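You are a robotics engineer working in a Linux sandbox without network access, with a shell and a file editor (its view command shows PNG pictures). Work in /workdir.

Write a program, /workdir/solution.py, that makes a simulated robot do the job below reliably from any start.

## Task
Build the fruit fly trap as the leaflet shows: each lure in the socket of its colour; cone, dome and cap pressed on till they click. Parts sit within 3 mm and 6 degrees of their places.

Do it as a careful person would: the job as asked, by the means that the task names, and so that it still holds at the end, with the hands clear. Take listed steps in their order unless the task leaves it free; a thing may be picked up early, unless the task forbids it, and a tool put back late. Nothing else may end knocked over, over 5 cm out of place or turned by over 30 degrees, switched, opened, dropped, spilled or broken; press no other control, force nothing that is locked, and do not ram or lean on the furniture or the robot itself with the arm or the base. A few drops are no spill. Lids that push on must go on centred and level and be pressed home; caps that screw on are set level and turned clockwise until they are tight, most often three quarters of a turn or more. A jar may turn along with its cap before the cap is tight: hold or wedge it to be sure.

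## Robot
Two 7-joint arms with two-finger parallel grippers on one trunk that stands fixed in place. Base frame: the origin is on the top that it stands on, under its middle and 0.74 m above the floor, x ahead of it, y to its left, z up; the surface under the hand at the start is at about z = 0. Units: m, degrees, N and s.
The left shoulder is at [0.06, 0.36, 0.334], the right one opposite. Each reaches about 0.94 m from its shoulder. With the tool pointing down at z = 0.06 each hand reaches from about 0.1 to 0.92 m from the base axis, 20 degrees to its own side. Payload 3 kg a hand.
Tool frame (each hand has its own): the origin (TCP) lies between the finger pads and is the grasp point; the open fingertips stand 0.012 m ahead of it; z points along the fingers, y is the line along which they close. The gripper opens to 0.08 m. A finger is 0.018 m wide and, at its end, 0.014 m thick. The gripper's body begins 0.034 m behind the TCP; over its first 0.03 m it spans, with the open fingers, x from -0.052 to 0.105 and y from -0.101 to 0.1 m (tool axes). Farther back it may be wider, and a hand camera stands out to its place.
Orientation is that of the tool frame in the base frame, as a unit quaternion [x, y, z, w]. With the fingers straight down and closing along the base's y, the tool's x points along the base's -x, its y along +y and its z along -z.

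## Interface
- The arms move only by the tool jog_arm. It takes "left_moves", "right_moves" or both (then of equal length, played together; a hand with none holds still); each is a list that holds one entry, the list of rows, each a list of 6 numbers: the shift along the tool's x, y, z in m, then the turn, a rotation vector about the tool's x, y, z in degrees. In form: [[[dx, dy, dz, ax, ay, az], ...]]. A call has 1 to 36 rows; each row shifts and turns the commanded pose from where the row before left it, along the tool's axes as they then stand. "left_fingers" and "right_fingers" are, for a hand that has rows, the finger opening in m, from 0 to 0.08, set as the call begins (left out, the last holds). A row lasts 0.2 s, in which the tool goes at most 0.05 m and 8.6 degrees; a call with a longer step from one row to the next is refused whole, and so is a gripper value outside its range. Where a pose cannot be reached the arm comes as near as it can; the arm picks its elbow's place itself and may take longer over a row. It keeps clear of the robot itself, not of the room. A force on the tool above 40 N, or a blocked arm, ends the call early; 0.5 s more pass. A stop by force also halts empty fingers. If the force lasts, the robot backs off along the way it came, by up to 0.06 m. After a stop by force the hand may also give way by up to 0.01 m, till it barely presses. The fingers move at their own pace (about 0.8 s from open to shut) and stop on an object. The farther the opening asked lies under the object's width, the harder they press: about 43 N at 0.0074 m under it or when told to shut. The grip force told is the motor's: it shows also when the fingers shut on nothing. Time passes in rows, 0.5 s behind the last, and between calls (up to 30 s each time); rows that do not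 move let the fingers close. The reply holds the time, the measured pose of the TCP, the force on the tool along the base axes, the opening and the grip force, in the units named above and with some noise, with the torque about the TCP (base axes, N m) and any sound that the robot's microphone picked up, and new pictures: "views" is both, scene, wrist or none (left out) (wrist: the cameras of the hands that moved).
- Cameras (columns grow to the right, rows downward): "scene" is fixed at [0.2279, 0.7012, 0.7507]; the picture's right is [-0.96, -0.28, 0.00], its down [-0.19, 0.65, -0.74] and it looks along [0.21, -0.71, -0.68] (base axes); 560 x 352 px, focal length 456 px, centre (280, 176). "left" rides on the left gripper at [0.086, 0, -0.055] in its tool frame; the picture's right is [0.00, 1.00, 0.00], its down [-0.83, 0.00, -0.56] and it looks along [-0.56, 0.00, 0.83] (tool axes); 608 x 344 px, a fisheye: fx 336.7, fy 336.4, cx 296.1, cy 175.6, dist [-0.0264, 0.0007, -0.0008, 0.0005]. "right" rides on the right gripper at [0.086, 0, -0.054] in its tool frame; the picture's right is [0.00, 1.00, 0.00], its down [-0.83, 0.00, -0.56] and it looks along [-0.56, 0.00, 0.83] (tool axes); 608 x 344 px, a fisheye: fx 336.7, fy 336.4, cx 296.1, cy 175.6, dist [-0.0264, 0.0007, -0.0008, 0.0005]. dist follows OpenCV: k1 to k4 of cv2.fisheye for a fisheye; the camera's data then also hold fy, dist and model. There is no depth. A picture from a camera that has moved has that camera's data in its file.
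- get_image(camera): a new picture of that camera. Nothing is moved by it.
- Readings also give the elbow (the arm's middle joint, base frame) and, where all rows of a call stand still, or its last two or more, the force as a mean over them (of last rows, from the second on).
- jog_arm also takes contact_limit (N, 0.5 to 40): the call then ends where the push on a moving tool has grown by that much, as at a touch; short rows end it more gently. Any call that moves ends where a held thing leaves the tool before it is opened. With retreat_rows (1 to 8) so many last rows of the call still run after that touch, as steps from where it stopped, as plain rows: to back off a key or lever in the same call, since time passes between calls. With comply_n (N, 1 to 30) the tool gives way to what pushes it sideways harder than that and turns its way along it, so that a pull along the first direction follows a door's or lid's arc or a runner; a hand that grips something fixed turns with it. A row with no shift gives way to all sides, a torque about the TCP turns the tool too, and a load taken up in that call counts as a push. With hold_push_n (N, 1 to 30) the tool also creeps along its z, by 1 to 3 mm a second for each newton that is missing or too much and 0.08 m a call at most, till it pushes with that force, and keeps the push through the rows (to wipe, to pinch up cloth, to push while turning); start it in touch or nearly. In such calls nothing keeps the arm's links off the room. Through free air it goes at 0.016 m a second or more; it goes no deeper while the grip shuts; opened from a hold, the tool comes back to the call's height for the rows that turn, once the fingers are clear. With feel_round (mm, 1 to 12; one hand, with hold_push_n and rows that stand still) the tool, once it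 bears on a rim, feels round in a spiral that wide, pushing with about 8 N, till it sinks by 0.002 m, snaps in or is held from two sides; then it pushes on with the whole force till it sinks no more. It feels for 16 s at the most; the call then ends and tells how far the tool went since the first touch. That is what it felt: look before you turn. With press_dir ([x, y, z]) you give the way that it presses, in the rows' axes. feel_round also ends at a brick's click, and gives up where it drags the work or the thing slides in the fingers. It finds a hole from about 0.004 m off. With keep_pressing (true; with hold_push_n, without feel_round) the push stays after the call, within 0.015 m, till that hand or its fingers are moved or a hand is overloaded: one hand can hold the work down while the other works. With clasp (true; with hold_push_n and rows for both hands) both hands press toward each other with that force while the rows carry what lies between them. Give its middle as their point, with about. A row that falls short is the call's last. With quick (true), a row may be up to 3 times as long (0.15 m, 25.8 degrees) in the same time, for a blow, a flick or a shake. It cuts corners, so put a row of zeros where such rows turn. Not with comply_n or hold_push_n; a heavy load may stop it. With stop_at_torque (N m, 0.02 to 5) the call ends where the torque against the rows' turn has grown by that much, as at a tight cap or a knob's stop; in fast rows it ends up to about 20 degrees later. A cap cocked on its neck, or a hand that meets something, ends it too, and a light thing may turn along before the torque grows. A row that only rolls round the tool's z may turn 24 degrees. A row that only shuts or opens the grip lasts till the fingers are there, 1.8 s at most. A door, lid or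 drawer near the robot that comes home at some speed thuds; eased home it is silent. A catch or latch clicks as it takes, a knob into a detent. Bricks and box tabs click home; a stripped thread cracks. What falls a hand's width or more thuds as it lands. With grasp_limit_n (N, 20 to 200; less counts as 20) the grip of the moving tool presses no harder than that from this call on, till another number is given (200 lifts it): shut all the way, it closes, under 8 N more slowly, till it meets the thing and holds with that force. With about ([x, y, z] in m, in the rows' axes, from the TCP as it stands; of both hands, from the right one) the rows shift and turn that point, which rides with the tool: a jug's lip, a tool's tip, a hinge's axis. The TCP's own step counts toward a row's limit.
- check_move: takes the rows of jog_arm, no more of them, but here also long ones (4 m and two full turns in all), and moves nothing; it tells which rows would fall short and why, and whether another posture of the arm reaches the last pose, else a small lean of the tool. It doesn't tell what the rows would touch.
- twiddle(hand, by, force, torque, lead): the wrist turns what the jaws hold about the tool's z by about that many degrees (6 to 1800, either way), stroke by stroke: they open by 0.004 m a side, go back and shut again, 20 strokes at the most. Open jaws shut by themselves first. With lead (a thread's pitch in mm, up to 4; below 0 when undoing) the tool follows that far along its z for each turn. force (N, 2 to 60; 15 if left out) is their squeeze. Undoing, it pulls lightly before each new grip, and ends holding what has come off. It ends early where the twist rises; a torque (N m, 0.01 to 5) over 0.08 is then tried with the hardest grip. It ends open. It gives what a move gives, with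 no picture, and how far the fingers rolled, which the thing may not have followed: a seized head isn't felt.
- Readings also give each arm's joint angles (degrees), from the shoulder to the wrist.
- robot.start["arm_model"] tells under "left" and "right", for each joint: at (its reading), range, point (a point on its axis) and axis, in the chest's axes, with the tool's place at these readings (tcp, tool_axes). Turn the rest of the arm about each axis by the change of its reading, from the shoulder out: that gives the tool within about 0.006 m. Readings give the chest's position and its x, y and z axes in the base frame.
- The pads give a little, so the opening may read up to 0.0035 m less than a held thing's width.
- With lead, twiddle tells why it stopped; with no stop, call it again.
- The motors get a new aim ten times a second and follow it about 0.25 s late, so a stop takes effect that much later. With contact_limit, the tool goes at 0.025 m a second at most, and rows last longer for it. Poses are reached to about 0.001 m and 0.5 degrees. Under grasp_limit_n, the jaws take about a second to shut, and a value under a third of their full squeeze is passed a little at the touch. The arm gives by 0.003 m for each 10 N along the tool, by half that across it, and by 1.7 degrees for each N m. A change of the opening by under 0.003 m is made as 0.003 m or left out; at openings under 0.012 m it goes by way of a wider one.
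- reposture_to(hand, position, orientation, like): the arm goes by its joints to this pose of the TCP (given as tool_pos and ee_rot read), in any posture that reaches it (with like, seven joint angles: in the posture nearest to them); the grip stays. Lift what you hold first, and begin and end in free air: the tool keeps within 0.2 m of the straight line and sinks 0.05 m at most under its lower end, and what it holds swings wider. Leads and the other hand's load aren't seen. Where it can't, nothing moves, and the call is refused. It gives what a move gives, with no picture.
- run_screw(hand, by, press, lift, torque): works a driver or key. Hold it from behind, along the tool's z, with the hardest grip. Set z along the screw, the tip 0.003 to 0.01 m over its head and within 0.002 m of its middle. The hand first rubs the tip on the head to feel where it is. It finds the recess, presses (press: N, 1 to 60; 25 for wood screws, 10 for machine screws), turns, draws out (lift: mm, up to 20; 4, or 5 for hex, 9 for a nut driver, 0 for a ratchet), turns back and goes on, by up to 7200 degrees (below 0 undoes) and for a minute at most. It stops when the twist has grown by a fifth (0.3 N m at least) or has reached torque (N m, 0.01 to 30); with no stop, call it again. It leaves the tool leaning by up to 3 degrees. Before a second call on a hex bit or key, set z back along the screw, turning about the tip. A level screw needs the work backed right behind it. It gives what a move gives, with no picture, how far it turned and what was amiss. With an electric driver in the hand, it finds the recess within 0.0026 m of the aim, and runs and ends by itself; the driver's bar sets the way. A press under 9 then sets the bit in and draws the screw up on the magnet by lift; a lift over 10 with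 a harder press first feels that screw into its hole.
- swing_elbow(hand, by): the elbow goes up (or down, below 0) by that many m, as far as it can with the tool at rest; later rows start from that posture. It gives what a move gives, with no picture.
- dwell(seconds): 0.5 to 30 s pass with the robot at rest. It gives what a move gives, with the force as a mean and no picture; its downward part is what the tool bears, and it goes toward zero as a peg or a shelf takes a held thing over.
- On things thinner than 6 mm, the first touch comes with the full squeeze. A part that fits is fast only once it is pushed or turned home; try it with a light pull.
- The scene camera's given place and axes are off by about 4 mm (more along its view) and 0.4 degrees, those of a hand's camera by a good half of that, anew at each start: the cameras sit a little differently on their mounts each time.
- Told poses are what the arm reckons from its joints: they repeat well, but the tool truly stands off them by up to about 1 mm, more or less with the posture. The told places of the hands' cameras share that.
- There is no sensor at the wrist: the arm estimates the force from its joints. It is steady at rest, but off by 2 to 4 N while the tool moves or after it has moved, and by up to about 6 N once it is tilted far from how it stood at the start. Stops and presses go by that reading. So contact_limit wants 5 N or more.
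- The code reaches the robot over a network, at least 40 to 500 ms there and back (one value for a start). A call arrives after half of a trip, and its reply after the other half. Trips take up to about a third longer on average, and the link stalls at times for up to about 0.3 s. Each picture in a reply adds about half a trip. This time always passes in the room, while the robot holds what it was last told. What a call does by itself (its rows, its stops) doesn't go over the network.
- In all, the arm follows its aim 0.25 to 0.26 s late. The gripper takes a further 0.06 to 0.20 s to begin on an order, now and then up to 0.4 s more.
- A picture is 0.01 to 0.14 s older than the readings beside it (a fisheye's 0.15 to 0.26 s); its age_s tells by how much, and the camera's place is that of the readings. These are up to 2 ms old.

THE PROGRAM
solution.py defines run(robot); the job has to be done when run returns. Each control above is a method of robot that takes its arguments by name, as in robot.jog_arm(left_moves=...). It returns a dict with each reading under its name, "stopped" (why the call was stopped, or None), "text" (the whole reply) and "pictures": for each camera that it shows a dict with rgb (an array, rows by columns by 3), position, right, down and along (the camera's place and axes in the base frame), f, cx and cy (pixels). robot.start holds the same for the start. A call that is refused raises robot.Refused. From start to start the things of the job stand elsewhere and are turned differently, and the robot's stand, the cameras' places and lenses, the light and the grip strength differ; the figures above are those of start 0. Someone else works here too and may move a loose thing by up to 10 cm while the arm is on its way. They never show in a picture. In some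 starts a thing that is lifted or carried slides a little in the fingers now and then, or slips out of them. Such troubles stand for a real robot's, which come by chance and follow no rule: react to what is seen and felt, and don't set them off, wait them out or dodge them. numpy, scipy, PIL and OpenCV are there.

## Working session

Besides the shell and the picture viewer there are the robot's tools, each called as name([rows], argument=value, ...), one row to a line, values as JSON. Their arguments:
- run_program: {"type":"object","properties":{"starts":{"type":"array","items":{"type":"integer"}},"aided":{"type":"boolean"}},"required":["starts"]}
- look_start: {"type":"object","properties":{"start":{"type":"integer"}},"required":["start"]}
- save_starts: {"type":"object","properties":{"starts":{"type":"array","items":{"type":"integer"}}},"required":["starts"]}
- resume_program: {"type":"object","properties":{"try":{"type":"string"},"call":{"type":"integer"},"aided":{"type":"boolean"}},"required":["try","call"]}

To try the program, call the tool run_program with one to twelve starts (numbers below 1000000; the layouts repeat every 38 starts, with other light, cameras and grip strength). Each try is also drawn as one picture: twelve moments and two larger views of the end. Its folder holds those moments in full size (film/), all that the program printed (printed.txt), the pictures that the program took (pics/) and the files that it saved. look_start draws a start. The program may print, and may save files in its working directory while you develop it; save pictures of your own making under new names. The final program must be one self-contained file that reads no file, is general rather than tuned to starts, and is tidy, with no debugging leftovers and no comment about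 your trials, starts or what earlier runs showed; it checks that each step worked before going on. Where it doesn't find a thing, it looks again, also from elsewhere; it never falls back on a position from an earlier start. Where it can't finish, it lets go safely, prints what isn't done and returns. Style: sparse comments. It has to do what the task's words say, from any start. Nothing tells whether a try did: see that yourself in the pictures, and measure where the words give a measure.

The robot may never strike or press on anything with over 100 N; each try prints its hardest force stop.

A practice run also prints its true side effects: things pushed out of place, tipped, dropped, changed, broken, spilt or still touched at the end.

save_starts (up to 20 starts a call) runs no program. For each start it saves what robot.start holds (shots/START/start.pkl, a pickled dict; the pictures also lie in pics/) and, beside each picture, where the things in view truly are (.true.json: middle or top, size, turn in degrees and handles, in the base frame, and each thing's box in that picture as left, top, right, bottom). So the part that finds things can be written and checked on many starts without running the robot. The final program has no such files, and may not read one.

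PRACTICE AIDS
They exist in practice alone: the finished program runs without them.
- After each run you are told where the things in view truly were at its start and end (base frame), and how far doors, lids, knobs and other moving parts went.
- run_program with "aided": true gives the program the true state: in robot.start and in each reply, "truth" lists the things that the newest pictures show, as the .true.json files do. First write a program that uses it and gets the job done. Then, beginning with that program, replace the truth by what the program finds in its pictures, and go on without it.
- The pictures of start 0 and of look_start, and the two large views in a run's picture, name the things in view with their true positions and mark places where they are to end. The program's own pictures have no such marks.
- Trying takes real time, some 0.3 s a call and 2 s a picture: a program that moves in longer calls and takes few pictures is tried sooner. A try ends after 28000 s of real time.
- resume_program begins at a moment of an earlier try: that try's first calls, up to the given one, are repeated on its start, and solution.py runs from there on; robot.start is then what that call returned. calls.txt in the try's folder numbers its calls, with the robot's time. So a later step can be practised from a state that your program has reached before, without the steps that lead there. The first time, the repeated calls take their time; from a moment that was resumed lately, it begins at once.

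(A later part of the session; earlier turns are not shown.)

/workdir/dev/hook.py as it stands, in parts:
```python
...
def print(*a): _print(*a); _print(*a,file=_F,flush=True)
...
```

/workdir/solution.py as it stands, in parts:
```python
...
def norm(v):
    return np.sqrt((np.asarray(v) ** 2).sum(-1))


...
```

run_program(starts=[84,85,86,87,88,89,90,91,92,93])

```text
start 84: the program ran to its end; ended at 420 s after 233 calls; force stops 0; side effects: none; picture: runs/032_start84/film.png
truly, at the start (base frame, m): trap bowl middle [0.463, -0.235, 0.024], turned 85.0 degrees; red lure middle [0.428, 0.253, 0.032], turned 162.0 degrees; white lure middle [0.362, 0.391, 0.032], turned -61.0 degrees; blue lure middle [0.333, 0.05, 0.032], turned -122.0 degrees; green wick cage middle [0.253, -0.406, 0.027], turned -79.0 degrees; pink wick middle [0.394, -0.108, 0.03], turned -84.0 degrees; clear dome middle [0.107, -0.199, 0.054], turned -41.0 degrees; green hanger cap middle [0.391, 0.049, 0.028], turned -88.0 degrees; leaflet middle [0.621, 0.225, 0.133], turned -97.0 degrees
truly, at the end (base frame, m): trap bowl middle [0.465, -0.235, 0.024], turned 85.0 degrees; red lure middle [0.425, -0.231, 0.036], turned 171.0 degrees; white lure middle [0.481, -0.271, 0.036], turned -61.0 degrees; blue lure middle [0.487, -0.202, 0.036], turned 91.0 degrees; green wick cage middle [0.465, -0.235, 0.133], turned -61.0 degrees; black entry cone middle [0.465, -0.235, 0.049], turned -69.0 degrees; clear dome middle [0.465, -0.235, 0.094], turned -27.0 degrees; green hanger cap middle [0.465, -0.235, 0.168], turned -87.0 degrees

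start 85: the program ran to its end; ended at 434 s after 246 calls; force stops 0; side effects: none; picture: runs/032_start85/film.png
truly, at the start (base frame, m): trap bowl middle [0.166, 0.032, 0.024], turned 46.0 degrees; red lure middle [0.179, 0.407, 0.032], turned 60.0 degrees; white lure middle [0.351, 0.599, 0.032], turned 37.0 degrees; blue lure middle [0.331, 0.34, 0.032], turned 46.0 degrees; green wick cage middle [0.157, -0.207, 0.027], turned 44.0 degrees; pink wick middle [0.239, -0.177, 0.03], turned -33.0 degrees; black entry cone middle [0.41, 0.124, 0.015], turned -3.0 degrees; clear dome middle [0.436, -0.076, 0.054], turned -147.0 degrees; green hanger cap middle [0.32, 0.272, 0.028], turned -119.0 degrees; leaflet middle [0.564, 0.279, 0.133], turned -93.0 degrees
truly, at the end (base frame, m): trap bowl middle [0.168, 0.034, 0.024], turned 47.0 degrees; red lure middle [0.139, 0.061, 0.036], turned -46.0 degrees; white lure middle [0.16, -0.005, 0.036], turned 37.0 degrees; blue lure middle [0.207, 0.046, 0.036], turned 62.0 degrees; green wick cage middle [0.168, 0.035, 0.133], turned -15.0 degrees; pink wick middle [0.168, 0.036, 0.14], turned -22.0 degrees; black entry cone middle [0.168, 0.034, 0.049], turned 160.0 degrees; clear dome middle [0.168, 0.034, 0.094], turned 162.0 degrees; green hanger cap middle [0.168, 0.034, 0.168], turned -138.0 degrees

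start 86: the program ran to its end; ended at 456 s after 261 calls; force stops 0; side effects: none; picture: runs/032_start86/film.png
truly, at the start (base frame, m): trap bowl middle [0.299, 0.076, 0.024], turned 21.0 degrees; red lure middle [0.174, 0.175, 0.032], turned -31.0 degrees; white lure middle [0.345, 0.372, 0.032], turned 169.0 degrees; blue lure middle [0.419, 0.081, 0.032], turned -22.0 degrees; green wick cage middle [0.267, -0.255, 0.027], turned 120.0 degrees; pink wick middle [0.176, -0.085, 0.03], turned 113.0 degrees; black entry cone middle [0.37, 0.22, 0.015], turned 34.0 degrees; clear dome middle [0.315, -0.119, 0.054], turned -158.0 degrees; green hanger cap middle [0.094, 0.073, 0.028], turned 74.0 degrees; leaflet middle [0.616, 0.145, 0.133], turned -86.0 degrees
truly, at the end (base frame, m): trap bowl middle [0.3, 0.074, 0.024], turned 21.0 degrees; red lure middle [0.286, 0.112, 0.036], turned 54.0 degrees; white lure middle [0.275, 0.043, 0.036], turned -123.0 degrees; blue lure middle [0.339, 0.069, 0.036], turned 60.0 degrees; green wick cage middle [0.3, 0.074, 0.133], turned 175.0 degrees; pink wick middle [0.3, 0.074, 0.14], turned 87.0 degrees; black entry cone middle [0.3, 0.074, 0.049], turned 31.0 degrees; clear dome middle [0.3, 0.074, 0.094], turned 154.0 degrees; green hanger cap middle [0.3, 0.074, 0.168], turned 64.0 degrees
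Trying again: the red lure left the fingers.
Trying again: the cage left the fingers.

start 87: the program ran to its end; ended at 432 s after 245 calls; force stops 0; side effects: none; picture: runs/032_start87/film.png
truly, at the start (base frame, m): trap bowl middle [0.296, 0.174, 0.024], turned 47.0 degrees; red lure middle [0.42, 0.245, 0.032], turned -133.0 degrees; white lure middle [0.384, 0.448, 0.032], turned -10.0 degrees; blue lure middle [0.11, 0.24, 0.032], turned -111.0 degrees; green wick cage middle [0.128, -0.176, 0.027], turned -120.0 degrees; pink wick middle [0.182, -0.045, 0.03], turned -72.0 degrees; black entry cone middle [0.446, 0.353, 0.015], turned 49.0 degrees; clear dome middle [0.495, -0.143, 0.054], turned 14.0 degrees; green hanger cap middle [0.473, 0.089, 0.028], turned 133.0 degrees; leaflet middle [0.657, 0.183, 0.133], turned -93.0 degrees
truly, at the end (base frame, m): trap bowl middle [0.298, 0.178, 0.024], turned 46.0 degrees; red lure middle [0.269, 0.206, 0.036], turned -51.0 degrees; white lure middle [0.288, 0.14, 0.036], turned -132.0 degrees; blue lure middle [0.336, 0.189, 0.036], turned 109.0 degrees; green wick cage middle [0.297, 0.178, 0.133], turned -179.0 degrees; pink wick middle [0.298, 0.179, 0.14], turned -42.0 degrees; black entry cone middle [0.298, 0.178, 0.049], turned 62.0 degrees; clear dome middle [0.298, 0.178, 0.094], turned 98.0 degrees; green hanger cap middle [0.298, 0.178, 0.168], turned 112.0 degrees

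start 88: the program ran to its end; ended at 466 s after 248 calls; force stops 0; side effects: none; picture: runs/032_start88/film.png
truly, at the start (base frame, m): trap bowl middle [0.263, 0.081, 0.024], turned 33.0 degrees; red lure middle [0.228, 0.424, 0.032], turned 178.0 degrees; white lure middle [0.138, 0.24, 0.032], turned -77.0 degrees; blue lure middle [0.203, 0.217, 0.032], turned 128.0 degrees; green wick cage middle [0.271, -0.162, 0.027], turned 72.0 degrees; pink wick middle [0.439, -0.098, 0.03], turned -59.0 degrees; black entry cone middle [0.393, 0.031, 0.015], turned 92.0 degrees; clear dome middle [0.136, -0.159, 0.054], turned 63.0 degrees; green hanger cap middle [0.529, -0.12, 0.028], turned 113.0 degrees; leaflet middle [0.63, 0.24, 0.133], turned -84.0 degrees
truly, at the end (base frame, m): trap bowl middle [0.264, 0.081, 0.024], turned 32.0 degrees; red lure middle [0.243, 0.114, 0.036], turned 148.0 degrees; white lure middle [0.246, 0.045, 0.036], turned 42.0 degrees; blue lure middle [0.305, 0.082, 0.036], turned 169.0 degrees; green wick cage middle [0.265, 0.08, 0.133], turned 96.0 degrees; pink wick middle [0.265, 0.079, 0.14], turned -83.0 degrees; black entry cone middle [0.264, 0.081, 0.049], turned 47.0 degrees; clear dome middle [0.264, 0.081, 0.094], turned 30.0 degrees; green hanger cap middle [0.264, 0.081, 0.168], turned -165.0 degrees

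start 89: the program ran to its end; ended at 473 s after 245 calls; force stops 0; side effects: none; picture: runs/032_start89/film.png
truly, at the start (base frame, m): trap bowl middle [0.175, -0.077, 0.024], turned -68.0 degrees; red lure middle [0.463, 0.115, 0.032], turned 16.0 degrees; white lure middle [0.172, 0.095, 0.032], turned 27.0 degrees; blue lure middle [0.371, 0.179, 0.032], turned -155.0 degrees; green wick cage middle [0.44, -0.28, 0.027], turned 132.0 degrees; pink wick middle [0.343, -0.113, 0.03], turned -28.0 degrees; black entry cone middle [0.435, 0.042, 0.015], turned -143.0 degrees; clear dome middle [0.217, -0.448, 0.054], turned 4.0 degrees; green hanger cap middle [0.321, -0.008, 0.028], turned 33.0 degrees; leaflet middle [0.643, 0.014, 0.133], turned -86.0 degrees
truly, at the end (base frame, m): trap bowl middle [0.177, -0.079, 0.024], turned -68.0 degrees; red lure middle [0.214, -0.064, 0.036], turned 77.0 degrees; white lure middle [0.146, -0.054, 0.036], turned 26.0 degrees; blue lure middle [0.171, -0.119, 0.036], turned -126.0 degrees; green wick cage middle [0.177, -0.08, 0.133], turned 127.0 degrees; black entry cone middle [0.177, -0.079, 0.049], turned -161.0 degrees; clear dome middle [0.177, -0.079, 0.094], turned 34.0 degrees; green hanger cap middle [0.177, -0.079, 0.168], turned -147.0 degrees

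start 90: the program ran to its end; ended at 398 s after 234 calls; force stops 0; side effects: none; picture: runs/032_start90/film.png
truly, at the start (base frame, m): trap bowl middle [0.358, 0.018, 0.024], turned -87.0 degrees; red lure middle [0.444, 0.185, 0.032], turned 163.0 degrees; white lure middle [0.325, 0.156, 0.032], turned 14.0 degrees; blue lure middle [0.282, 0.191, 0.032], turned -174.0 degrees; green wick cage middle [0.177, 0.005, 0.027], turned -54.0 degrees; pink wick middle [0.467, -0.04, 0.03], turned 93.0 degrees; black entry cone middle [0.334, 0.237, 0.015], turned -136.0 degrees; clear dome middle [0.218, -0.213, 0.054], turned 159.0 degrees; green hanger cap middle [0.456, -0.204, 0.028], turned -78.0 degrees; leaflet middle [0.65, 0.052, 0.133], turned -84.0 degrees
truly, at the end (base frame, m): trap bowl middle [0.361, 0.016, 0.024], turned -86.0 degrees; red lure middle [0.401, 0.018, 0.036], turned 156.0 degrees; white lure middle [0.339, 0.049, 0.036], turned -57.0 degrees; blue lure middle [0.344, -0.021, 0.036], turned 170.0 degrees; green wick cage middle [0.361, 0.016, 0.133], turned -17.0 degrees; pink wick middle [0.361, 0.015, 0.14], turned 120.0 degrees; black entry cone middle [0.361, 0.016, 0.049], turned -166.0 degrees; clear dome middle [0.361, 0.016, 0.094], turned 139.0 degrees; green hanger cap middle [0.361, 0.016, 0.168], turned -37.0 degrees

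start 91: the program ran to its end; ended at 412 s after 240 calls; force stops 0; side effects: none; picture: runs/032_start91/film.png
truly, at the start (base frame, m): trap bowl middle [0.207, -0.08, 0.024], turned -91.0 degrees; red lure middle [0.376, -0.085, 0.032], turned 169.0 degrees; white lure middle [0.373, -0.133, 0.032], turned 103.0 degrees; green wick cage middle [0.13, -0.59, 0.027], turned 145.0 degrees; pink wick middle [0.235, -0.536, 0.03], turned -175.0 degrees; clear dome middle [0.227, -0.345, 0.054], turned -58.0 degrees; green hanger cap middle [0.548, -0.473, 0.028], turned -63.0 degrees; leaflet middle [0.599, 0.083, 0.133], turned -91.0 degrees
truly, at the end (base frame, m): trap bowl middle [0.212, -0.079, 0.024], turned -93.0 degrees; red lure middle [0.252, -0.081, 0.036], turned -126.0 degrees; white lure middle [0.194, -0.044, 0.036], turned -89.0 degrees; blue lure middle [0.191, -0.113, 0.036], turned 39.0 degrees; green wick cage middle [0.213, -0.079, 0.133], turned -64.0 degrees; black entry cone middle [0.212, -0.079, 0.049], turned -177.0 degrees; clear dome middle [0.212, -0.079, 0.094], turned -102.0 degrees; green hanger cap middle [0.212, -0.079, 0.168], turned -20.0 degrees

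start 92: the program ran to its end; ended at 408 s after 239 calls; force stops 0; side effects: none; picture: runs/032_start92/film.png
truly, at the start (base frame, m): trap bowl middle [0.487, -0.282, 0.024], turned -160.0 degrees; red lure middle [0.396, 0.35, 0.032], turned -139.0 degrees; white lure middle [0.177, 0.02, 0.032], turned 60.0 degrees; blue lure middle [0.336, 0.128, 0.032], turned 171.0 degrees; green wick cage middle [0.305, -0.354, 0.027], turned 154.0 degrees; pink wick middle [0.422, -0.125, 0.03], turned -74.0 degrees; black entry cone middle [0.414, 0.077, 0.015], turned -10.0 degrees; clear dome middle [0.147, -0.206, 0.054], turned 92.0 degrees; green hanger cap middle [0.276, -0.175, 0.028], turned 26.0 degrees; leaflet middle [0.647, 0.102, 0.133], turned -83.0 degrees
truly, at the end (base frame, m): trap bowl middle [0.492, -0.289, 0.024], turned -160.0 degrees; red lure middle [0.506, -0.326, 0.036], turned 146.0 degrees; white lure middle [0.518, -0.258, 0.036], turned 146.0 degrees; blue lure middle [0.453, -0.281, 0.036], turned 36.0 degrees; green wick cage middle [0.492, -0.289, 0.133], turned -162.0 degrees; black entry cone middle [0.492, -0.289, 0.049], turned -33.0 degrees; clear dome middle [0.492, -0.289, 0.094], turned 137.0 degrees; green hanger cap middle [0.492, -0.289, 0.168], turned 44.0 degrees

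start 93: the program ran to its end; ended at 473 s after 252 calls; force stops 0; side effects: none; picture: runs/032_start93/film.png
truly, at the start (base frame, m): trap bowl middle [0.364, -0.027, 0.024], turned 51.0 degrees; red lure middle [0.129, -0.016, 0.032], turned 26.0 degrees; white lure middle [0.097, 0.131, 0.032], turned -1.0 degrees; blue lure middle [0.144, 0.099, 0.032], turned -127.0 degrees; green wick cage middle [0.49, -0.387, 0.027], turned -133.0 degrees; pink wick middle [0.164, -0.261, 0.03], turned 11.0 degrees; black entry cone middle [0.409, 0.162, 0.015], turned -106.0 degrees; clear dome middle [0.236, -0.432, 0.054], turned 70.0 degrees; green hanger cap middle [0.213, -0.189, 0.028], turned 144.0 degrees; leaflet middle [0.646, -0.012, 0.133], turned -100.0 degrees
truly, at the end (base frame, m): trap bowl middle [0.367, -0.028, 0.024], turned 52.0 degrees; red lure middle [0.335, -0.004, 0.036], turned -18.0 degrees; white lure middle [0.361, -0.068, 0.036], turned 58.0 degrees; blue lure middle [0.404, -0.013, 0.036], turned 167.0 degrees; green wick cage middle [0.367, -0.028, 0.133], turned 160.0 degrees; black entry cone middle [0.367, -0.028, 0.049], turned -169.0 degrees; clear dome middle [0.367, -0.028, 0.094], turned 115.0 degrees; green hanger cap middle [0.367, -0.028, 0.168], turned -147.0 degrees
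```

```bash
cd /workdir && cmp solution.py dev/bak/final_032.py && cmp solution.py runs/032_start84/solution.py && echo same && python - <<'E'
import numpy as np
# bowl x,y,yaw | red | white | blue | cage | wick | cone | dome | cap, copied from the end reports
D={84:[(.465,-.235,85),(.425,-.231),(.481,-.271),(.487,-.202),(.465,-.235),None,(.465,-.235),(.465,-.235),(.465,-.235)],
85:[(.168,.034,47),(.139,.061),(.16,-.005),(.207,.046),(.168,.035),(.168,.036),(.168,.034),(.168,.034),(.168,.034)],
86:[(.3,.074,21),(.286,.112),(.275,.043),(.339,.069),(.3,.074),(.3,.074),(.3,.074),(.3,.074),(.3,.074)],
87:[(.298,.178,46),(.269,.206),(.288,.14),(.336,.189),(.297,.178),(.298,.179),(.298,.178),(.298,.178),(.298,.178)],
88:[(.264,.081,32),(.243,.114),(.246,.045),(.305,.082),(.265,.08),(.265,.079),(.264,.081),(.264,.081),(.264,.081)],
89:[(.177,-.079,-68),(.214,-.064),(.146,-.054),(.171,-.119),(.177,-.08),None,(.177,-.079),(.177,-.079),(.177,-.079)],
90:[(.361,.016,-86),(.401,.018),(.339,.049),(.344,-.021),(.361,.016),(.361,.015),(.361,.016),(.361,.016),(.361,.016)],
91:[(.212,-.079,-93),(.252,-.081),(.194,-.044),(.191,-.113),(.213,-.079),None,(.212,-.079),(.212,-.079),(.212,-.079)],
92:[(.492,-.289,-160),(.506,-.326),(.518,-.258),(.453,-.281),(.492,-.289),None,(.492,-.289),(.492,-.289),(.492,-.289)],
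93:[(.367,-.028,52),(.335,-.004),(.361,-.068),(.404,-.013),(.367,-.028),None,(.367,-.028),(.367,-.028),(.367,-.028)]}
print('mm off: red white blue cage wick cone dome cap')
for s,(b,*P) in D.items():
    c=np.array(b[:2]); T=[c+.04*np.array([np.cos(np.radians(b[2]+a)),np.sin(np.radians(b[2]+a))]) for a in (90,210,330)]+[c]*5
    print(s,['%.1f'%(1e3*np.linalg.norm(p-t)) if p else '-' for p,t in zip(P,T)])
E
for s in 84 86 89 91 92 93; do echo "$s: $(ls runs/032_start$s/pics/*.png | wc -l) $(ls runs/032_start$s/pics/*.png | tail -6 | xargs -n1 basename | tr '\n' ' ')"; done; wc -c runs/032_*/printed.txt
```

```text
same
mm off: red white blue cage wick cone dome cap
84 ['0.5', '0.9', '1.0', '0.0', '-', '0.0', '0.0', '0.0']
85 ['0.4', '1.0', '0.8', '1.0', '2.0', '0.0', '0.0', '0.0']
86 ['0.7', '0.2', '1.4', '0.0', '0.0', '0.0', '0.0', '0.0']
87 ['0.3', '0.9', '0.5', '1.0', '1.0', '0.0', '0.0', '0.0']
88 ['0.9', '1.0', '1.1', '1.4', '2.2', '0.0', '0.0', '0.0']
89 ['0.1', '0.6', '0.6', '1.0', '-', '0.0', '0.0', '0.0']
90 ['0.8', '0.4', '1.2', '0.0', '1.0', '0.0', '0.0', '0.0']
91 ['0.1', '0.7', '0.9', '1.0', '-', '0.0', '0.0', '0.0']
92 ['0.7', '0.5', '1.1', '0.0', '-', '0.0', '0.0', '0.0']
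93 ['0.8', '0.6', '0.1', '0.0', '-', '0.0', '0.0', '0.0']
84: 49 224_left.png 234_left.png 238_left.png 243_left.png 248_left.png 268_left.png 
86: 58 257_left.png 267_left.png 272_right.png 277_right.png 282_right.png 298_right.png 
89: 50 244_left.png 255_left.png 257_left.png 262_left.png 268_left.png 283_left.png 
91: 50 236_right.png 247_right.png 249_right.png 254_right.png 259_right.png 276_right.png 
92: 49 231_left.png 242_left.png 244_left.png 250_left.png 254_left.png 274_left.png 
93: 50 251_left.png 261_left.png 264_left.png 269_left.png 273_left.png 290_left.png 
 0 runs/032_start84/printed.txt
 0 runs/032_start85/printed.txt
86 runs/032_start86/printed.txt
 0 runs/032_start87/printed.txt
 0 runs/032_start88/printed.txt
 0 runs/032_start89/printed.txt
 0 runs/032_start90/printed.txt
 0 runs/032_start91/printed.txt
 0 runs/032_start92/printed.txt
 0 runs/032_start93/printed.txt
86 total
```

```bash
cd /workdir && python - <<'E'
import glob,cv2,numpy as np
rows=[]
for s in (84,89,91,92,93):
    F=sorted(glob.glob(f'runs/032_start{s}/pics/*.png')); row=[]
    for f in (F[-5],F[-2],F[-1]):
        im=cv2.resize(cv2.imread(f),(486,275),interpolation=cv2.INTER_AREA)
        cv2.putText(im,f'{s} '+f.split('/')[-1],(4,16),0,.5,(0,255,0),1); row.append(im)
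    rows.append(np.hstack(row))
cv2.imwrite('/tmp/m1.png',np.vstack(rows))
ims=[]
for s in range(84,94):
    F=sorted(glob.glob(f'runs/032_start{s}/film/*.png')); a,b=cv2.imread(F[0]),cv2.imread(F[-1])
    im=cv2.resize(b,None,fx=.6,fy=.6,interpolation=cv2.INTER_AREA); cv2.putText(im,str(s),(4,18),0,.6,(0,255,0),2); ims.append(im)
ims+=[ims[0]*0]*2
cv2.imwrite('/tmp/m2.png',np.vstack([np.hstack(ims[i:i+4]) for i in range(0,12,4)]))
E
```

```text
(no output)
```

View /tmp/m1.png

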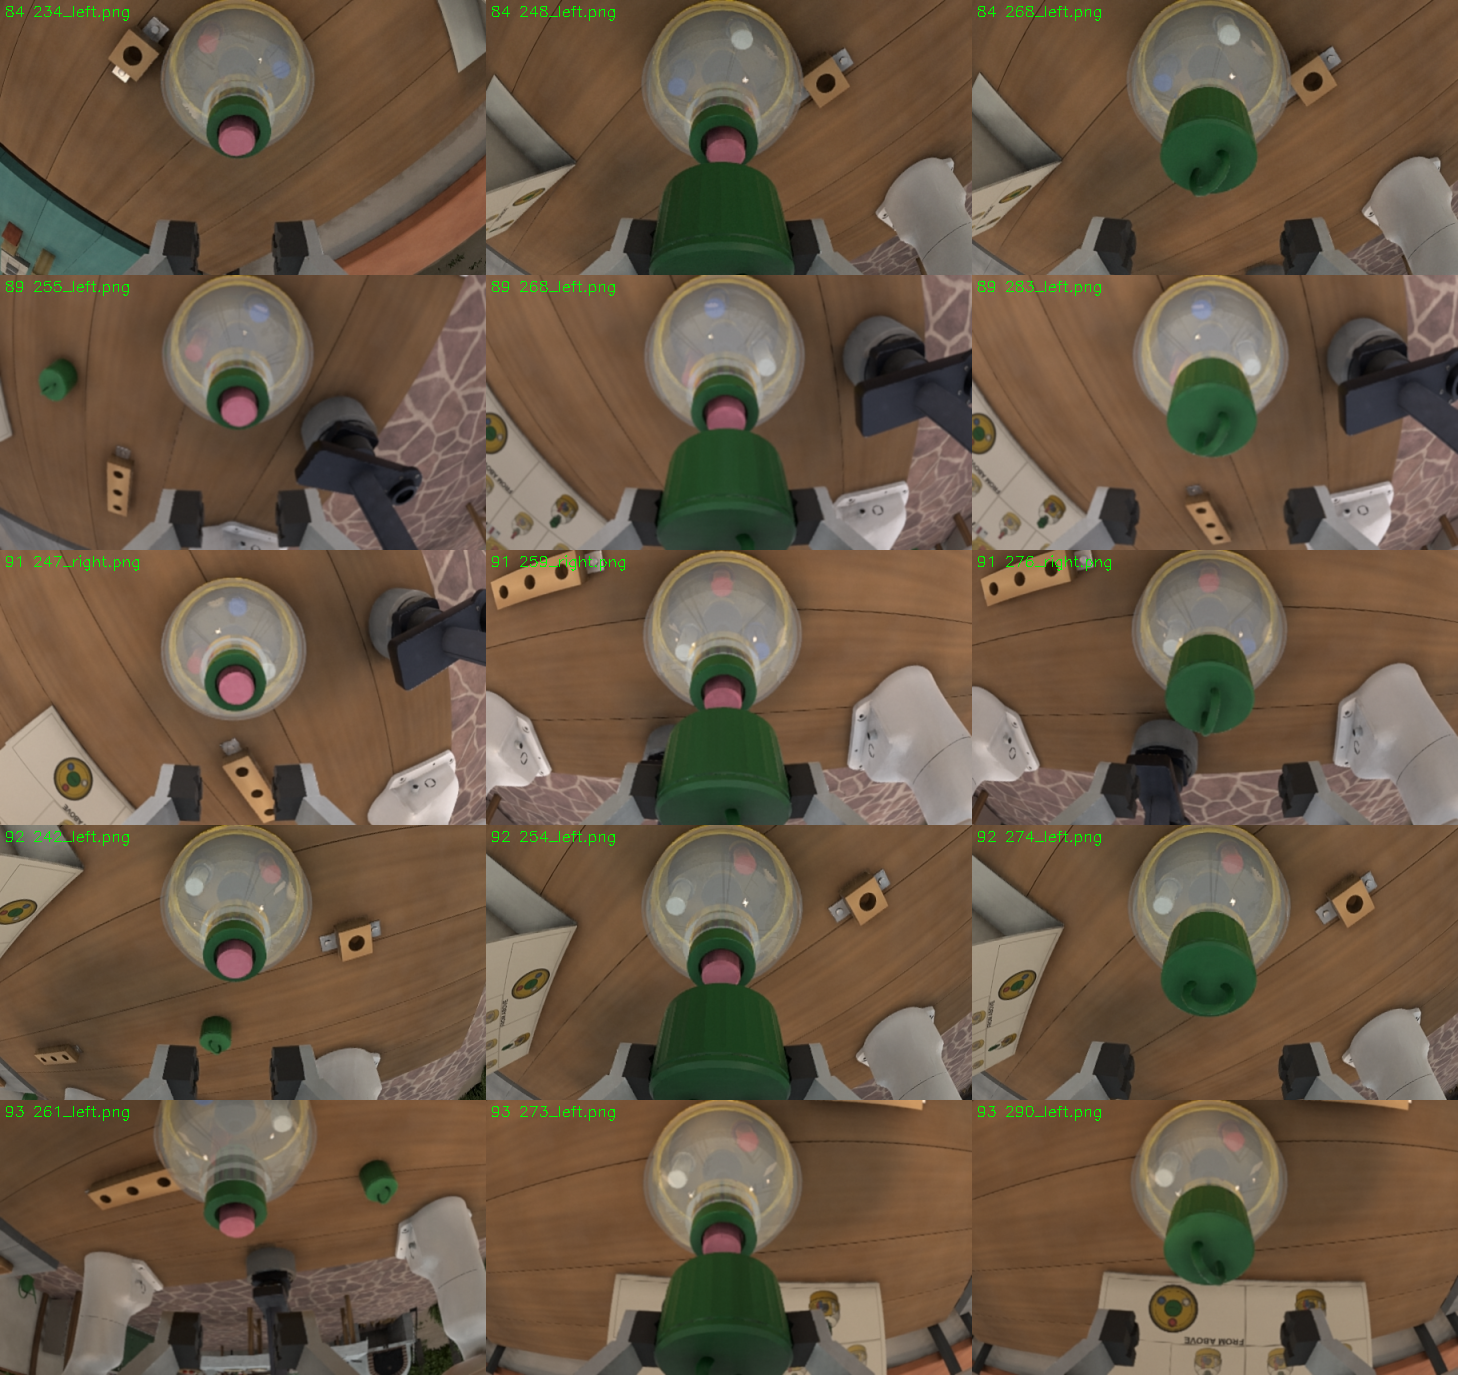

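View /tmp/m2.png

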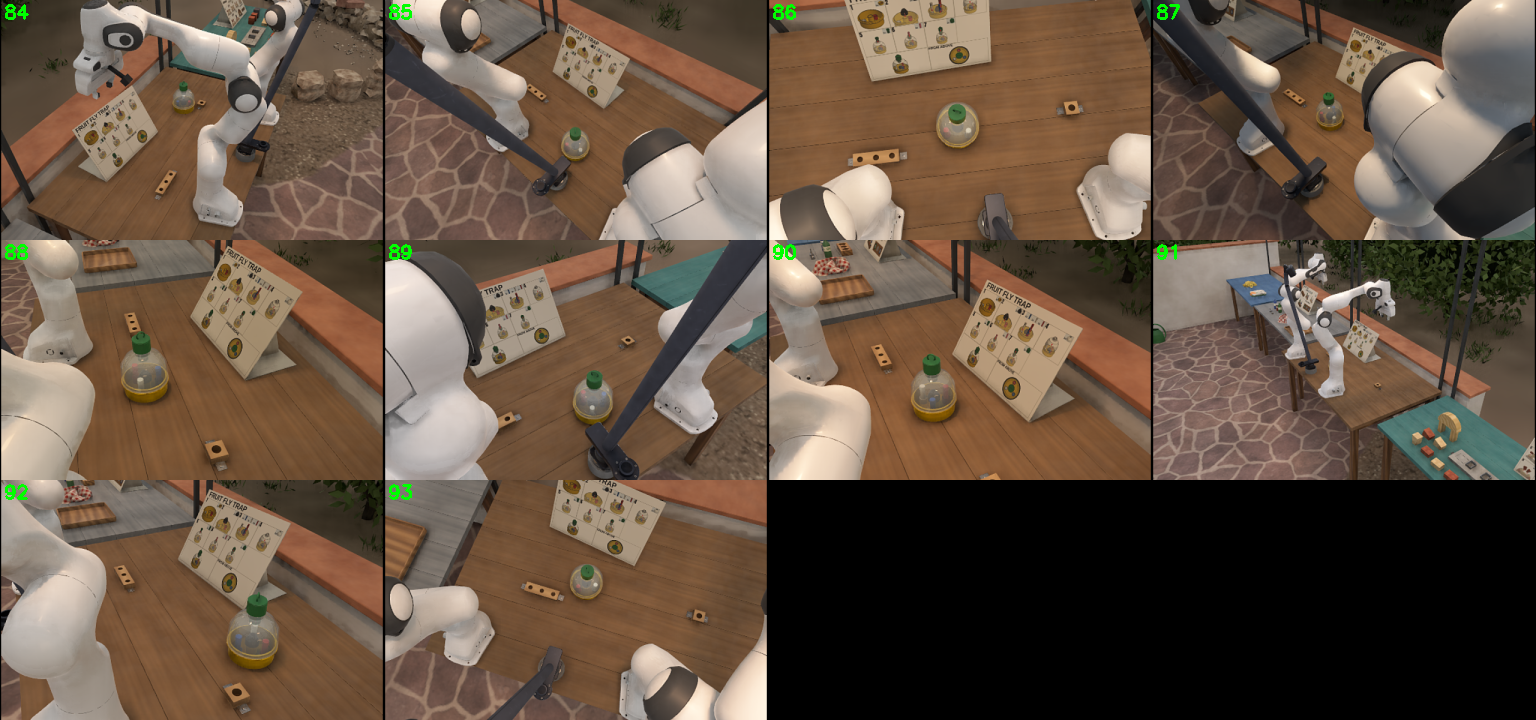

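View /workdir/runs/032_start86/film.png

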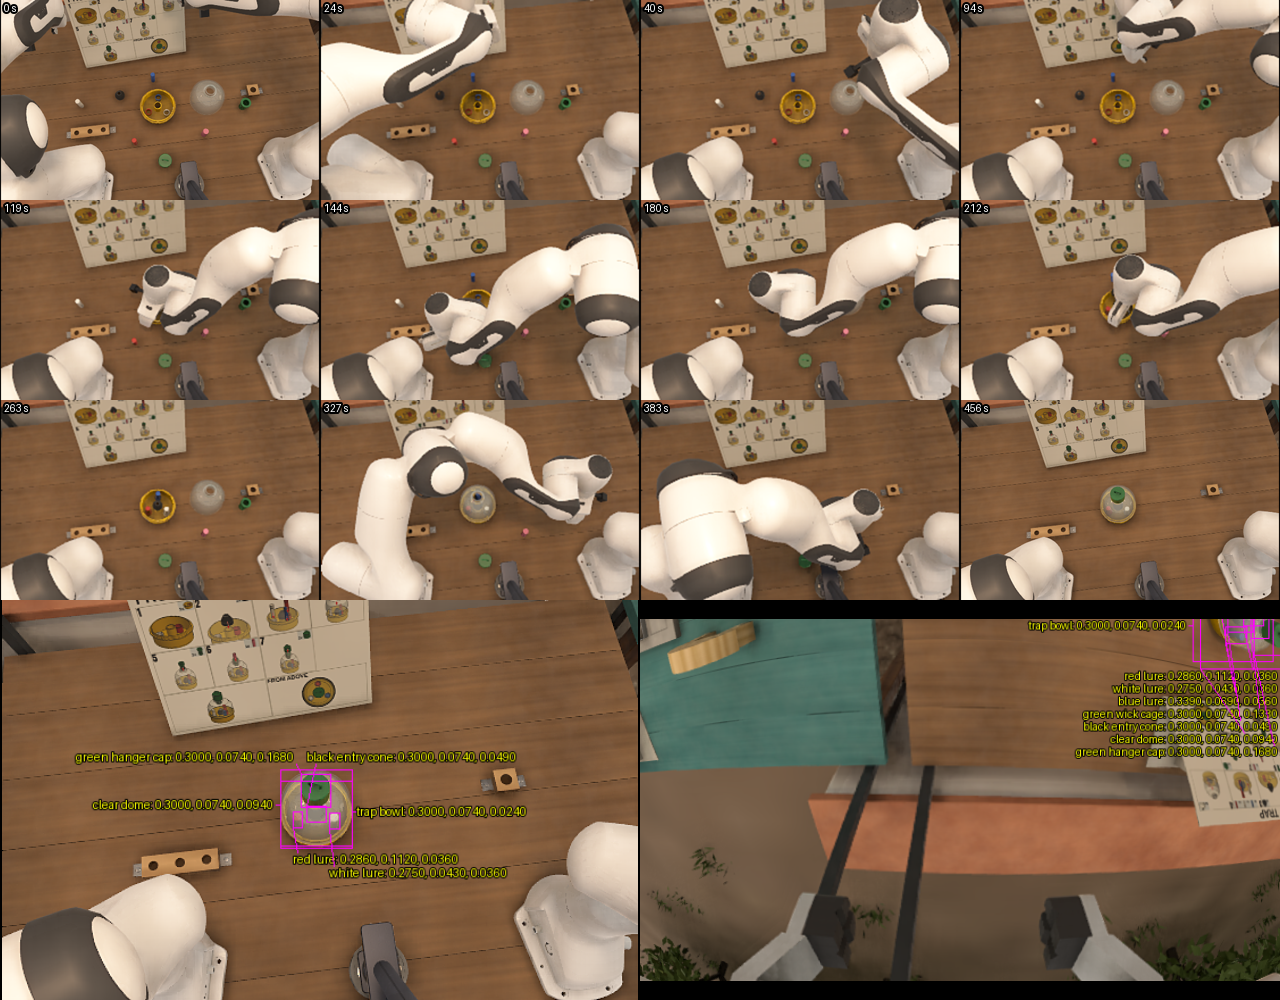

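run_program(starts=[94,95,96,97,98,99,100,101,102,103])

```text
start 94: the program ran to its end; ended at 552 s after 289 calls; force stops 0; side effects: none; picture: runs/033_start94/film.png
truly, at the start (base frame, m): trap bowl middle [0.161, 0.056, 0.024], turned 41.0 degrees; red lure middle [0.316, -0.041, 0.032], turned -43.0 degrees; white lure middle [0.234, 0.183, 0.032], turned 74.0 degrees; green wick cage middle [0.244, -0.367, 0.027], turned 83.0 degrees; pink wick middle [0.21, -0.426, 0.03], turned -72.0 degrees; black entry cone middle [0.327, 0.211, 0.015], turned 158.0 degrees; clear dome middle [0.096, -0.158, 0.054], turned 37.0 degrees; green hanger cap middle [0.398, -0.091, 0.028], turned 130.0 degrees; leaflet middle [0.562, 0.267, 0.133], turned -90.0 degrees
truly, at the end (base frame, m): trap bowl middle [0.16, 0.06, 0.024], turned 39.0 degrees; red lure middle [0.135, 0.091, 0.036], turned -102.0 degrees; white lure middle [0.146, 0.023, 0.036], turned 117.0 degrees; blue lure middle [0.199, 0.066, 0.036], turned -105.0 degrees; green wick cage middle [0.16, 0.061, 0.133], turned 25.0 degrees; black entry cone middle [0.16, 0.06, 0.049], turned 120.0 degrees; clear dome middle [0.16, 0.06, 0.094], turned 114.0 degrees; green hanger cap middle [0.16, 0.06, 0.168], turned 91.0 degrees
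Trying again: the dome left the fingers.

start 95: the program ran to its end; ended at 629 s after 350 calls; force stops 0; side effects: none; picture: runs/033_start95/film.png
truly, at the start (base frame, m): trap bowl middle [0.308, -0.014, 0.024], turned -21.0 degrees; red lure middle [0.347, 0.233, 0.032], turned 145.0 degrees; white lure middle [0.328, 0.13, 0.032], turned 104.0 degrees; blue lure middle [0.445, 0.27, 0.032], turned 11.0 degrees; green wick cage middle [0.316, -0.486, 0.027], turned 112.0 degrees; pink wick middle [0.18, -0.24, 0.03], turned -55.0 degrees; black entry cone middle [0.196, 0.209, 0.015], turned -94.0 degrees; clear dome middle [0.283, -0.233, 0.054], turned 174.0 degrees; green hanger cap middle [0.534, -0.289, 0.028], turned -36.0 degrees; leaflet middle [0.616, 0.154, 0.133], turned -89.0 degrees
truly, at the end (base frame, m): trap bowl middle [0.312, -0.016, 0.024], turned -21.0 degrees; red lure middle [0.325, 0.022, 0.036], turned -176.0 degrees; white lure middle [0.272, -0.023, 0.036], turned -112.0 degrees; blue lure middle [0.337, -0.047, 0.036], turned -53.0 degrees; green wick cage middle [0.312, -0.016, 0.133], turned -124.0 degrees; pink wick middle [0.312, -0.016, 0.14], turned -6.0 degrees; black entry cone middle [0.312, -0.016, 0.049], turned -49.0 degrees; clear dome middle [0.312, -0.016, 0.094], turned -167.0 degrees; green hanger cap middle [0.312, -0.016, 0.168], turned -24.0 degrees
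Trying again: the white lure left the fingers.
Trying again: the blue lure left the fingers.
Trying again: the cage left the fingers.

start 96: the program ran to its end; ended at 433 s after 252 calls; force stops 0; side effects: none; picture: runs/033_start96/film.png
truly, at the start (base frame, m): trap bowl middle [0.213, -0.02, 0.024], turned -157.0 degrees; red lure middle [0.2, 0.509, 0.032], turned -81.0 degrees; white lure middle [0.244, 0.324, 0.032], turned 35.0 degrees; blue lure middle [0.383, 0.356, 0.032], turned -70.0 degrees; green wick cage middle [0.128, -0.24, 0.027], turned 57.0 degrees; pink wick middle [0.461, 0.082, 0.03], turned 167.0 degrees; black entry cone middle [0.33, 0.305, 0.015], turned 78.0 degrees; clear dome middle [0.392, -0.09, 0.054], turned -6.0 degrees; green hanger cap middle [0.255, 0.162, 0.028], turned -33.0 degrees; leaflet middle [0.629, 0.308, 0.133], turned -77.0 degrees
truly, at the end (base frame, m): trap bowl middle [0.218, -0.02, 0.024], turned -159.0 degrees; red lure middle [0.233, -0.057, 0.036], turned 157.0 degrees; white lure middle [0.243, 0.012, 0.036], turned -26.0 degrees; blue lure middle [0.179, -0.014, 0.036], turned 45.0 degrees; green wick cage middle [0.218, -0.019, 0.133], turned 28.0 degrees; black entry cone middle [0.218, -0.02, 0.049], turned 46.0 degrees; clear dome middle [0.218, -0.02, 0.094], turned -88.0 degrees; green hanger cap middle [0.218, -0.02, 0.168], turned -3.0 degrees

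start 97: the program ran to its end; ended at 523 s after 260 calls; force stops 0; side effects: none; picture: runs/033_start97/film.png
truly, at the start (base frame, m): trap bowl middle [0.179, 0.171, 0.024], turned -166.0 degrees; red lure middle [0.448, 0.252, 0.032], turned 107.0 degrees; white lure middle [0.352, 0.305, 0.032], turned -39.0 degrees; blue lure middle [0.286, 0.188, 0.032], turned -95.0 degrees; green wick cage middle [0.43, -0.351, 0.027], turned -34.0 degrees; pink wick middle [0.44, -0.191, 0.03], turned 92.0 degrees; black entry cone middle [0.403, 0.002, 0.015], turned -130.0 degrees; clear dome middle [0.246, -0.119, 0.054], turned -117.0 degrees; green hanger cap middle [0.208, -0.266, 0.028], turned -141.0 degrees; leaflet middle [0.637, 0.231, 0.133], turned -81.0 degrees
truly, at the end (base frame, m): trap bowl middle [0.182, 0.174, 0.024], turned -166.0 degrees; red lure middle [0.191, 0.135, 0.036], turned 158.0 degrees; white lure middle [0.211, 0.201, 0.036], turned 118.0 degrees; blue lure middle [0.143, 0.186, 0.036], turned -123.0 degrees; green wick cage middle [0.182, 0.175, 0.133], turned -73.0 degrees; pink wick middle [0.181, 0.175, 0.14], turned 62.0 degrees; black entry cone middle [0.182, 0.174, 0.049], turned -20.0 degrees; clear dome middle [0.182, 0.174, 0.094], turned -158.0 degrees; green hanger cap middle [0.182, 0.174, 0.168], turned -48.0 degrees
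Trying again: the trap was not to be seen.

start 98: the program ran to its end; ended at 511 s after 267 calls; force stops 0; side effects: none; picture: runs/033_start98/film.png
truly, at the start (base frame, m): trap bowl middle [0.221, 0.095, 0.024], turned 140.0 degrees; red lure middle [0.44, 0.203, 0.032], turned 133.0 degrees; white lure middle [0.177, 0.257, 0.032], turned -27.0 degrees; blue lure middle [0.21, 0.346, 0.032], turned -94.0 degrees; green wick cage middle [0.216, -0.288, 0.027], turned 49.0 degrees; pink wick middle [0.454, -0.198, 0.03], turned -60.0 degrees; black entry cone middle [0.507, 0.234, 0.015], turned 54.0 degrees; clear dome middle [0.325, -0.149, 0.054], turned -122.0 degrees; green hanger cap middle [0.461, 0.018, 0.028], turned 127.0 degrees; leaflet middle [0.665, 0.206, 0.133], turned -87.0 degrees
truly, at the end (base frame, m): trap bowl middle [0.225, 0.093, 0.024], turned 138.0 degrees; red lure middle [0.198, 0.063, 0.036], turned -146.0 degrees; white lure middle [0.264, 0.085, 0.036], turned 2.0 degrees; blue lure middle [0.212, 0.132, 0.036], turned -133.0 degrees; green wick cage middle [0.225, 0.094, 0.133], turned -44.0 degrees; black entry cone middle [0.225, 0.093, 0.049], turned 46.0 degrees; clear dome middle [0.225, 0.093, 0.094], turned -107.0 degrees; green hanger cap middle [0.225, 0.093, 0.168], turned 95.0 degrees

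start 99: the program ran to its end; ended at 508 s after 275 calls; force stops 0; side effects: none; picture: runs/033_start99/film.png
truly, at the start (base frame, m): trap bowl middle [0.429, 0.453, 0.024], turned -130.0 degrees; red lure middle [0.458, 0.205, 0.032], turned 105.0 degrees; white lure middle [0.135, 0.603, 0.032], turned -131.0 degrees; blue lure middle [0.154, 0.273, 0.032], turned 156.0 degrees; green wick cage middle [0.367, 0.149, 0.027], turned -108.0 degrees; pink wick middle [0.243, -0.15, 0.03], turned 139.0 degrees; black entry cone middle [0.468, 0.131, 0.015], turned -50.0 degrees; clear dome middle [0.223, 0.044, 0.054], turned 64.0 degrees; green hanger cap middle [0.455, -0.048, 0.028], turned -142.0 degrees; leaflet middle [0.663, 0.398, 0.133], turned -91.0 degrees
truly, at the end (base frame, m): trap bowl middle [0.43, 0.455, 0.024], turned -131.0 degrees; red lure middle [0.46, 0.428, 0.036], turned -116.0 degrees; white lure middle [0.437, 0.494, 0.036], turned -145.0 degrees; blue lure middle [0.392, 0.441, 0.036], turned -167.0 degrees; green wick cage middle [0.429, 0.455, 0.133], turned -25.0 degrees; black entry cone middle [0.43, 0.455, 0.049], turned 15.0 degrees; clear dome middle [0.43, 0.455, 0.094], turned 94.0 degrees; green hanger cap middle [0.43, 0.455, 0.168], turned -113.0 degrees
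Trying again: the blue lure left the fingers.

start 100: the program ran to its end; ended at 462 s after 257 calls; force stops 0; side effects: none; picture: runs/033_start100/film.png
truly, at the start (base frame, m): trap bowl middle [0.196, 0.052, 0.024], turned -68.0 degrees; red lure middle [0.292, 0.176, 0.032], turned 104.0 degrees; white lure middle [0.389, 0.172, 0.032], turned -16.0 degrees; blue lure middle [0.2, 0.27, 0.032], turned 61.0 degrees; green wick cage middle [0.473, -0.211, 0.027], turned 64.0 degrees; pink wick middle [0.342, -0.191, 0.03], turned -44.0 degrees; black entry cone middle [0.377, -0.018, 0.015], turned -116.0 degrees; clear dome middle [0.213, -0.217, 0.054], turned -166.0 degrees; green hanger cap middle [0.457, 0.022, 0.028], turned 18.0 degrees; leaflet middle [0.618, 0.14, 0.133], turned -89.0 degrees
truly, at the end (base frame, m): trap bowl middle [0.194, 0.058, 0.024], turned -69.0 degrees; red lure middle [0.231, 0.072, 0.036], turned 143.0 degrees; white lure middle [0.163, 0.083, 0.036], turned -69.0 degrees; blue lure middle [0.188, 0.018, 0.036], turned -177.0 degrees; green wick cage middle [0.194, 0.058, 0.133], turned 49.0 degrees; pink wick middle [0.195, 0.058, 0.14], turned -12.0 degrees; black entry cone middle [0.194, 0.058, 0.049], turned -69.0 degrees; clear dome middle [0.194, 0.058, 0.094], turned -126.0 degrees; green hanger cap middle [0.194, 0.058, 0.168], turned 84.0 degrees

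start 101: the program ran to its end; ended at 616 s after 333 calls; force stops 0; side effects: none; picture: runs/033_start101/film.png
truly, at the start (base frame, m): trap bowl middle [0.472, 0.127, 0.024], turned 79.0 degrees; red lure middle [0.355, 0.307, 0.032], turned 170.0 degrees; white lure middle [0.301, 0.477, 0.032], turned 162.0 degrees; blue lure middle [0.273, 0.1, 0.032], turned -93.0 degrees; green wick cage middle [0.387, -0.211, 0.027], turned -61.0 degrees; pink wick middle [0.331, -0.184, 0.03], turned 27.0 degrees; black entry cone middle [0.403, -0.025, 0.015], turned -22.0 degrees; clear dome middle [0.136, -0.151, 0.054], turned 75.0 degrees; green hanger cap middle [0.154, 0.178, 0.028], turned -82.0 degrees; leaflet middle [0.67, 0.115, 0.133], turned -90.0 degrees
truly, at the end (base frame, m): trap bowl middle [0.474, 0.133, 0.024], turned 79.0 degrees; red lure middle [0.434, 0.14, 0.036], turned 91.0 degrees; white lure middle [0.487, 0.095, 0.036], turned 69.0 degrees; blue lure middle [0.5, 0.163, 0.036], turned -111.0 degrees; green wick cage middle [0.474, 0.133, 0.133], turned -45.0 degrees; pink wick middle [0.475, 0.133, 0.14], turned 53.0 degrees; black entry cone middle [0.474, 0.133, 0.049], turned 22.0 degrees; clear dome middle [0.474, 0.133, 0.094], turned 178.0 degrees; green hanger cap middle [0.474, 0.133, 0.168], turned -113.0 degrees
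Trying again: the cone left the fingers.
Trying again: the hand did not get down to the cone.
Trying again: the cone left the fingers.

start 102: the program ran to its end; ended at 622 s after 303 calls; force stops 0; side effects: none; picture: runs/033_start102/film.png
truly, at the start (base frame, m): trap bowl middle [0.404, 0.318, 0.024], turned 146.0 degrees; red lure middle [0.464, 0.068, 0.032], turned -73.0 degrees; white lure middle [0.437, 0.441, 0.032], turned 118.0 degrees; blue lure middle [0.15, 0.204, 0.032], turned -117.0 degrees; green wick cage middle [0.22, -0.428, 0.027], turned 14.0 degrees; pink wick middle [0.114, -0.056, 0.03], turned -78.0 degrees; black entry cone middle [0.179, 0.061, 0.015], turned 132.0 degrees; clear dome middle [0.375, -0.071, 0.054], turned 98.0 degrees; green hanger cap middle [0.281, 0.09, 0.028], turned 94.0 degrees; leaflet middle [0.662, 0.229, 0.133], turned -94.0 degrees
truly, at the end (base frame, m): trap bowl middle [0.405, 0.319, 0.024], turned 146.0 degrees; red lure middle [0.383, 0.286, 0.036], turned 29.0 degrees; white lure middle [0.445, 0.317, 0.036], turned 89.0 degrees; blue lure middle [0.388, 0.355, 0.036], turned -128.0 degrees; green wick cage middle [0.405, 0.32, 0.133], turned -124.0 degrees; black entry cone middle [0.405, 0.319, 0.049], turned 115.0 degrees; clear dome middle [0.405, 0.319, 0.094], turned 137.0 degrees; green hanger cap middle [0.405, 0.319, 0.168], turned -72.0 degrees
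Trying again: the cap left the fingers.
Trying again: the cap left the fingers.
Trying again: the cap left the fingers.

start 103: the program ran to its end; ended at 394 s after 228 calls; force stops 0; side effects: none; picture: runs/033_start103/film.png
truly, at the start (base frame, m): trap bowl middle [0.413, 0.517, 0.024], turned 1.0 degrees; red lure middle [0.315, 0.653, 0.032], turned -88.0 degrees; white lure middle [0.18, 0.631, 0.032], turned 160.0 degrees; blue lure middle [0.246, 0.508, 0.032], turned 37.0 degrees; green wick cage middle [0.475, 0.078, 0.027], turned 54.0 degrees; pink wick middle [0.429, -0.184, 0.03], turned -170.0 degrees; black entry cone middle [0.421, 0.402, 0.015], turned -112.0 degrees; clear dome middle [0.156, 0.103, 0.054], turned 45.0 degrees; green hanger cap middle [0.339, 0.076, 0.028], turned -39.0 degrees; leaflet middle [0.621, 0.453, 0.133], turned -95.0 degrees
truly, at the end (base frame, m): trap bowl middle [0.412, 0.514, 0.024], turned 1.0 degrees; red lure middle [0.412, 0.554, 0.036], turned -122.0 degrees; white lure middle [0.378, 0.494, 0.036], turned 122.0 degrees; blue lure middle [0.447, 0.495, 0.036], turned -22.0 degrees; black entry cone middle [0.412, 0.514, 0.049], turned -179.0 degrees; clear dome middle [0.412, 0.514, 0.094], turned 90.0 degrees; green hanger cap middle [0.412, 0.514, 0.168], turned 48.0 degrees
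```

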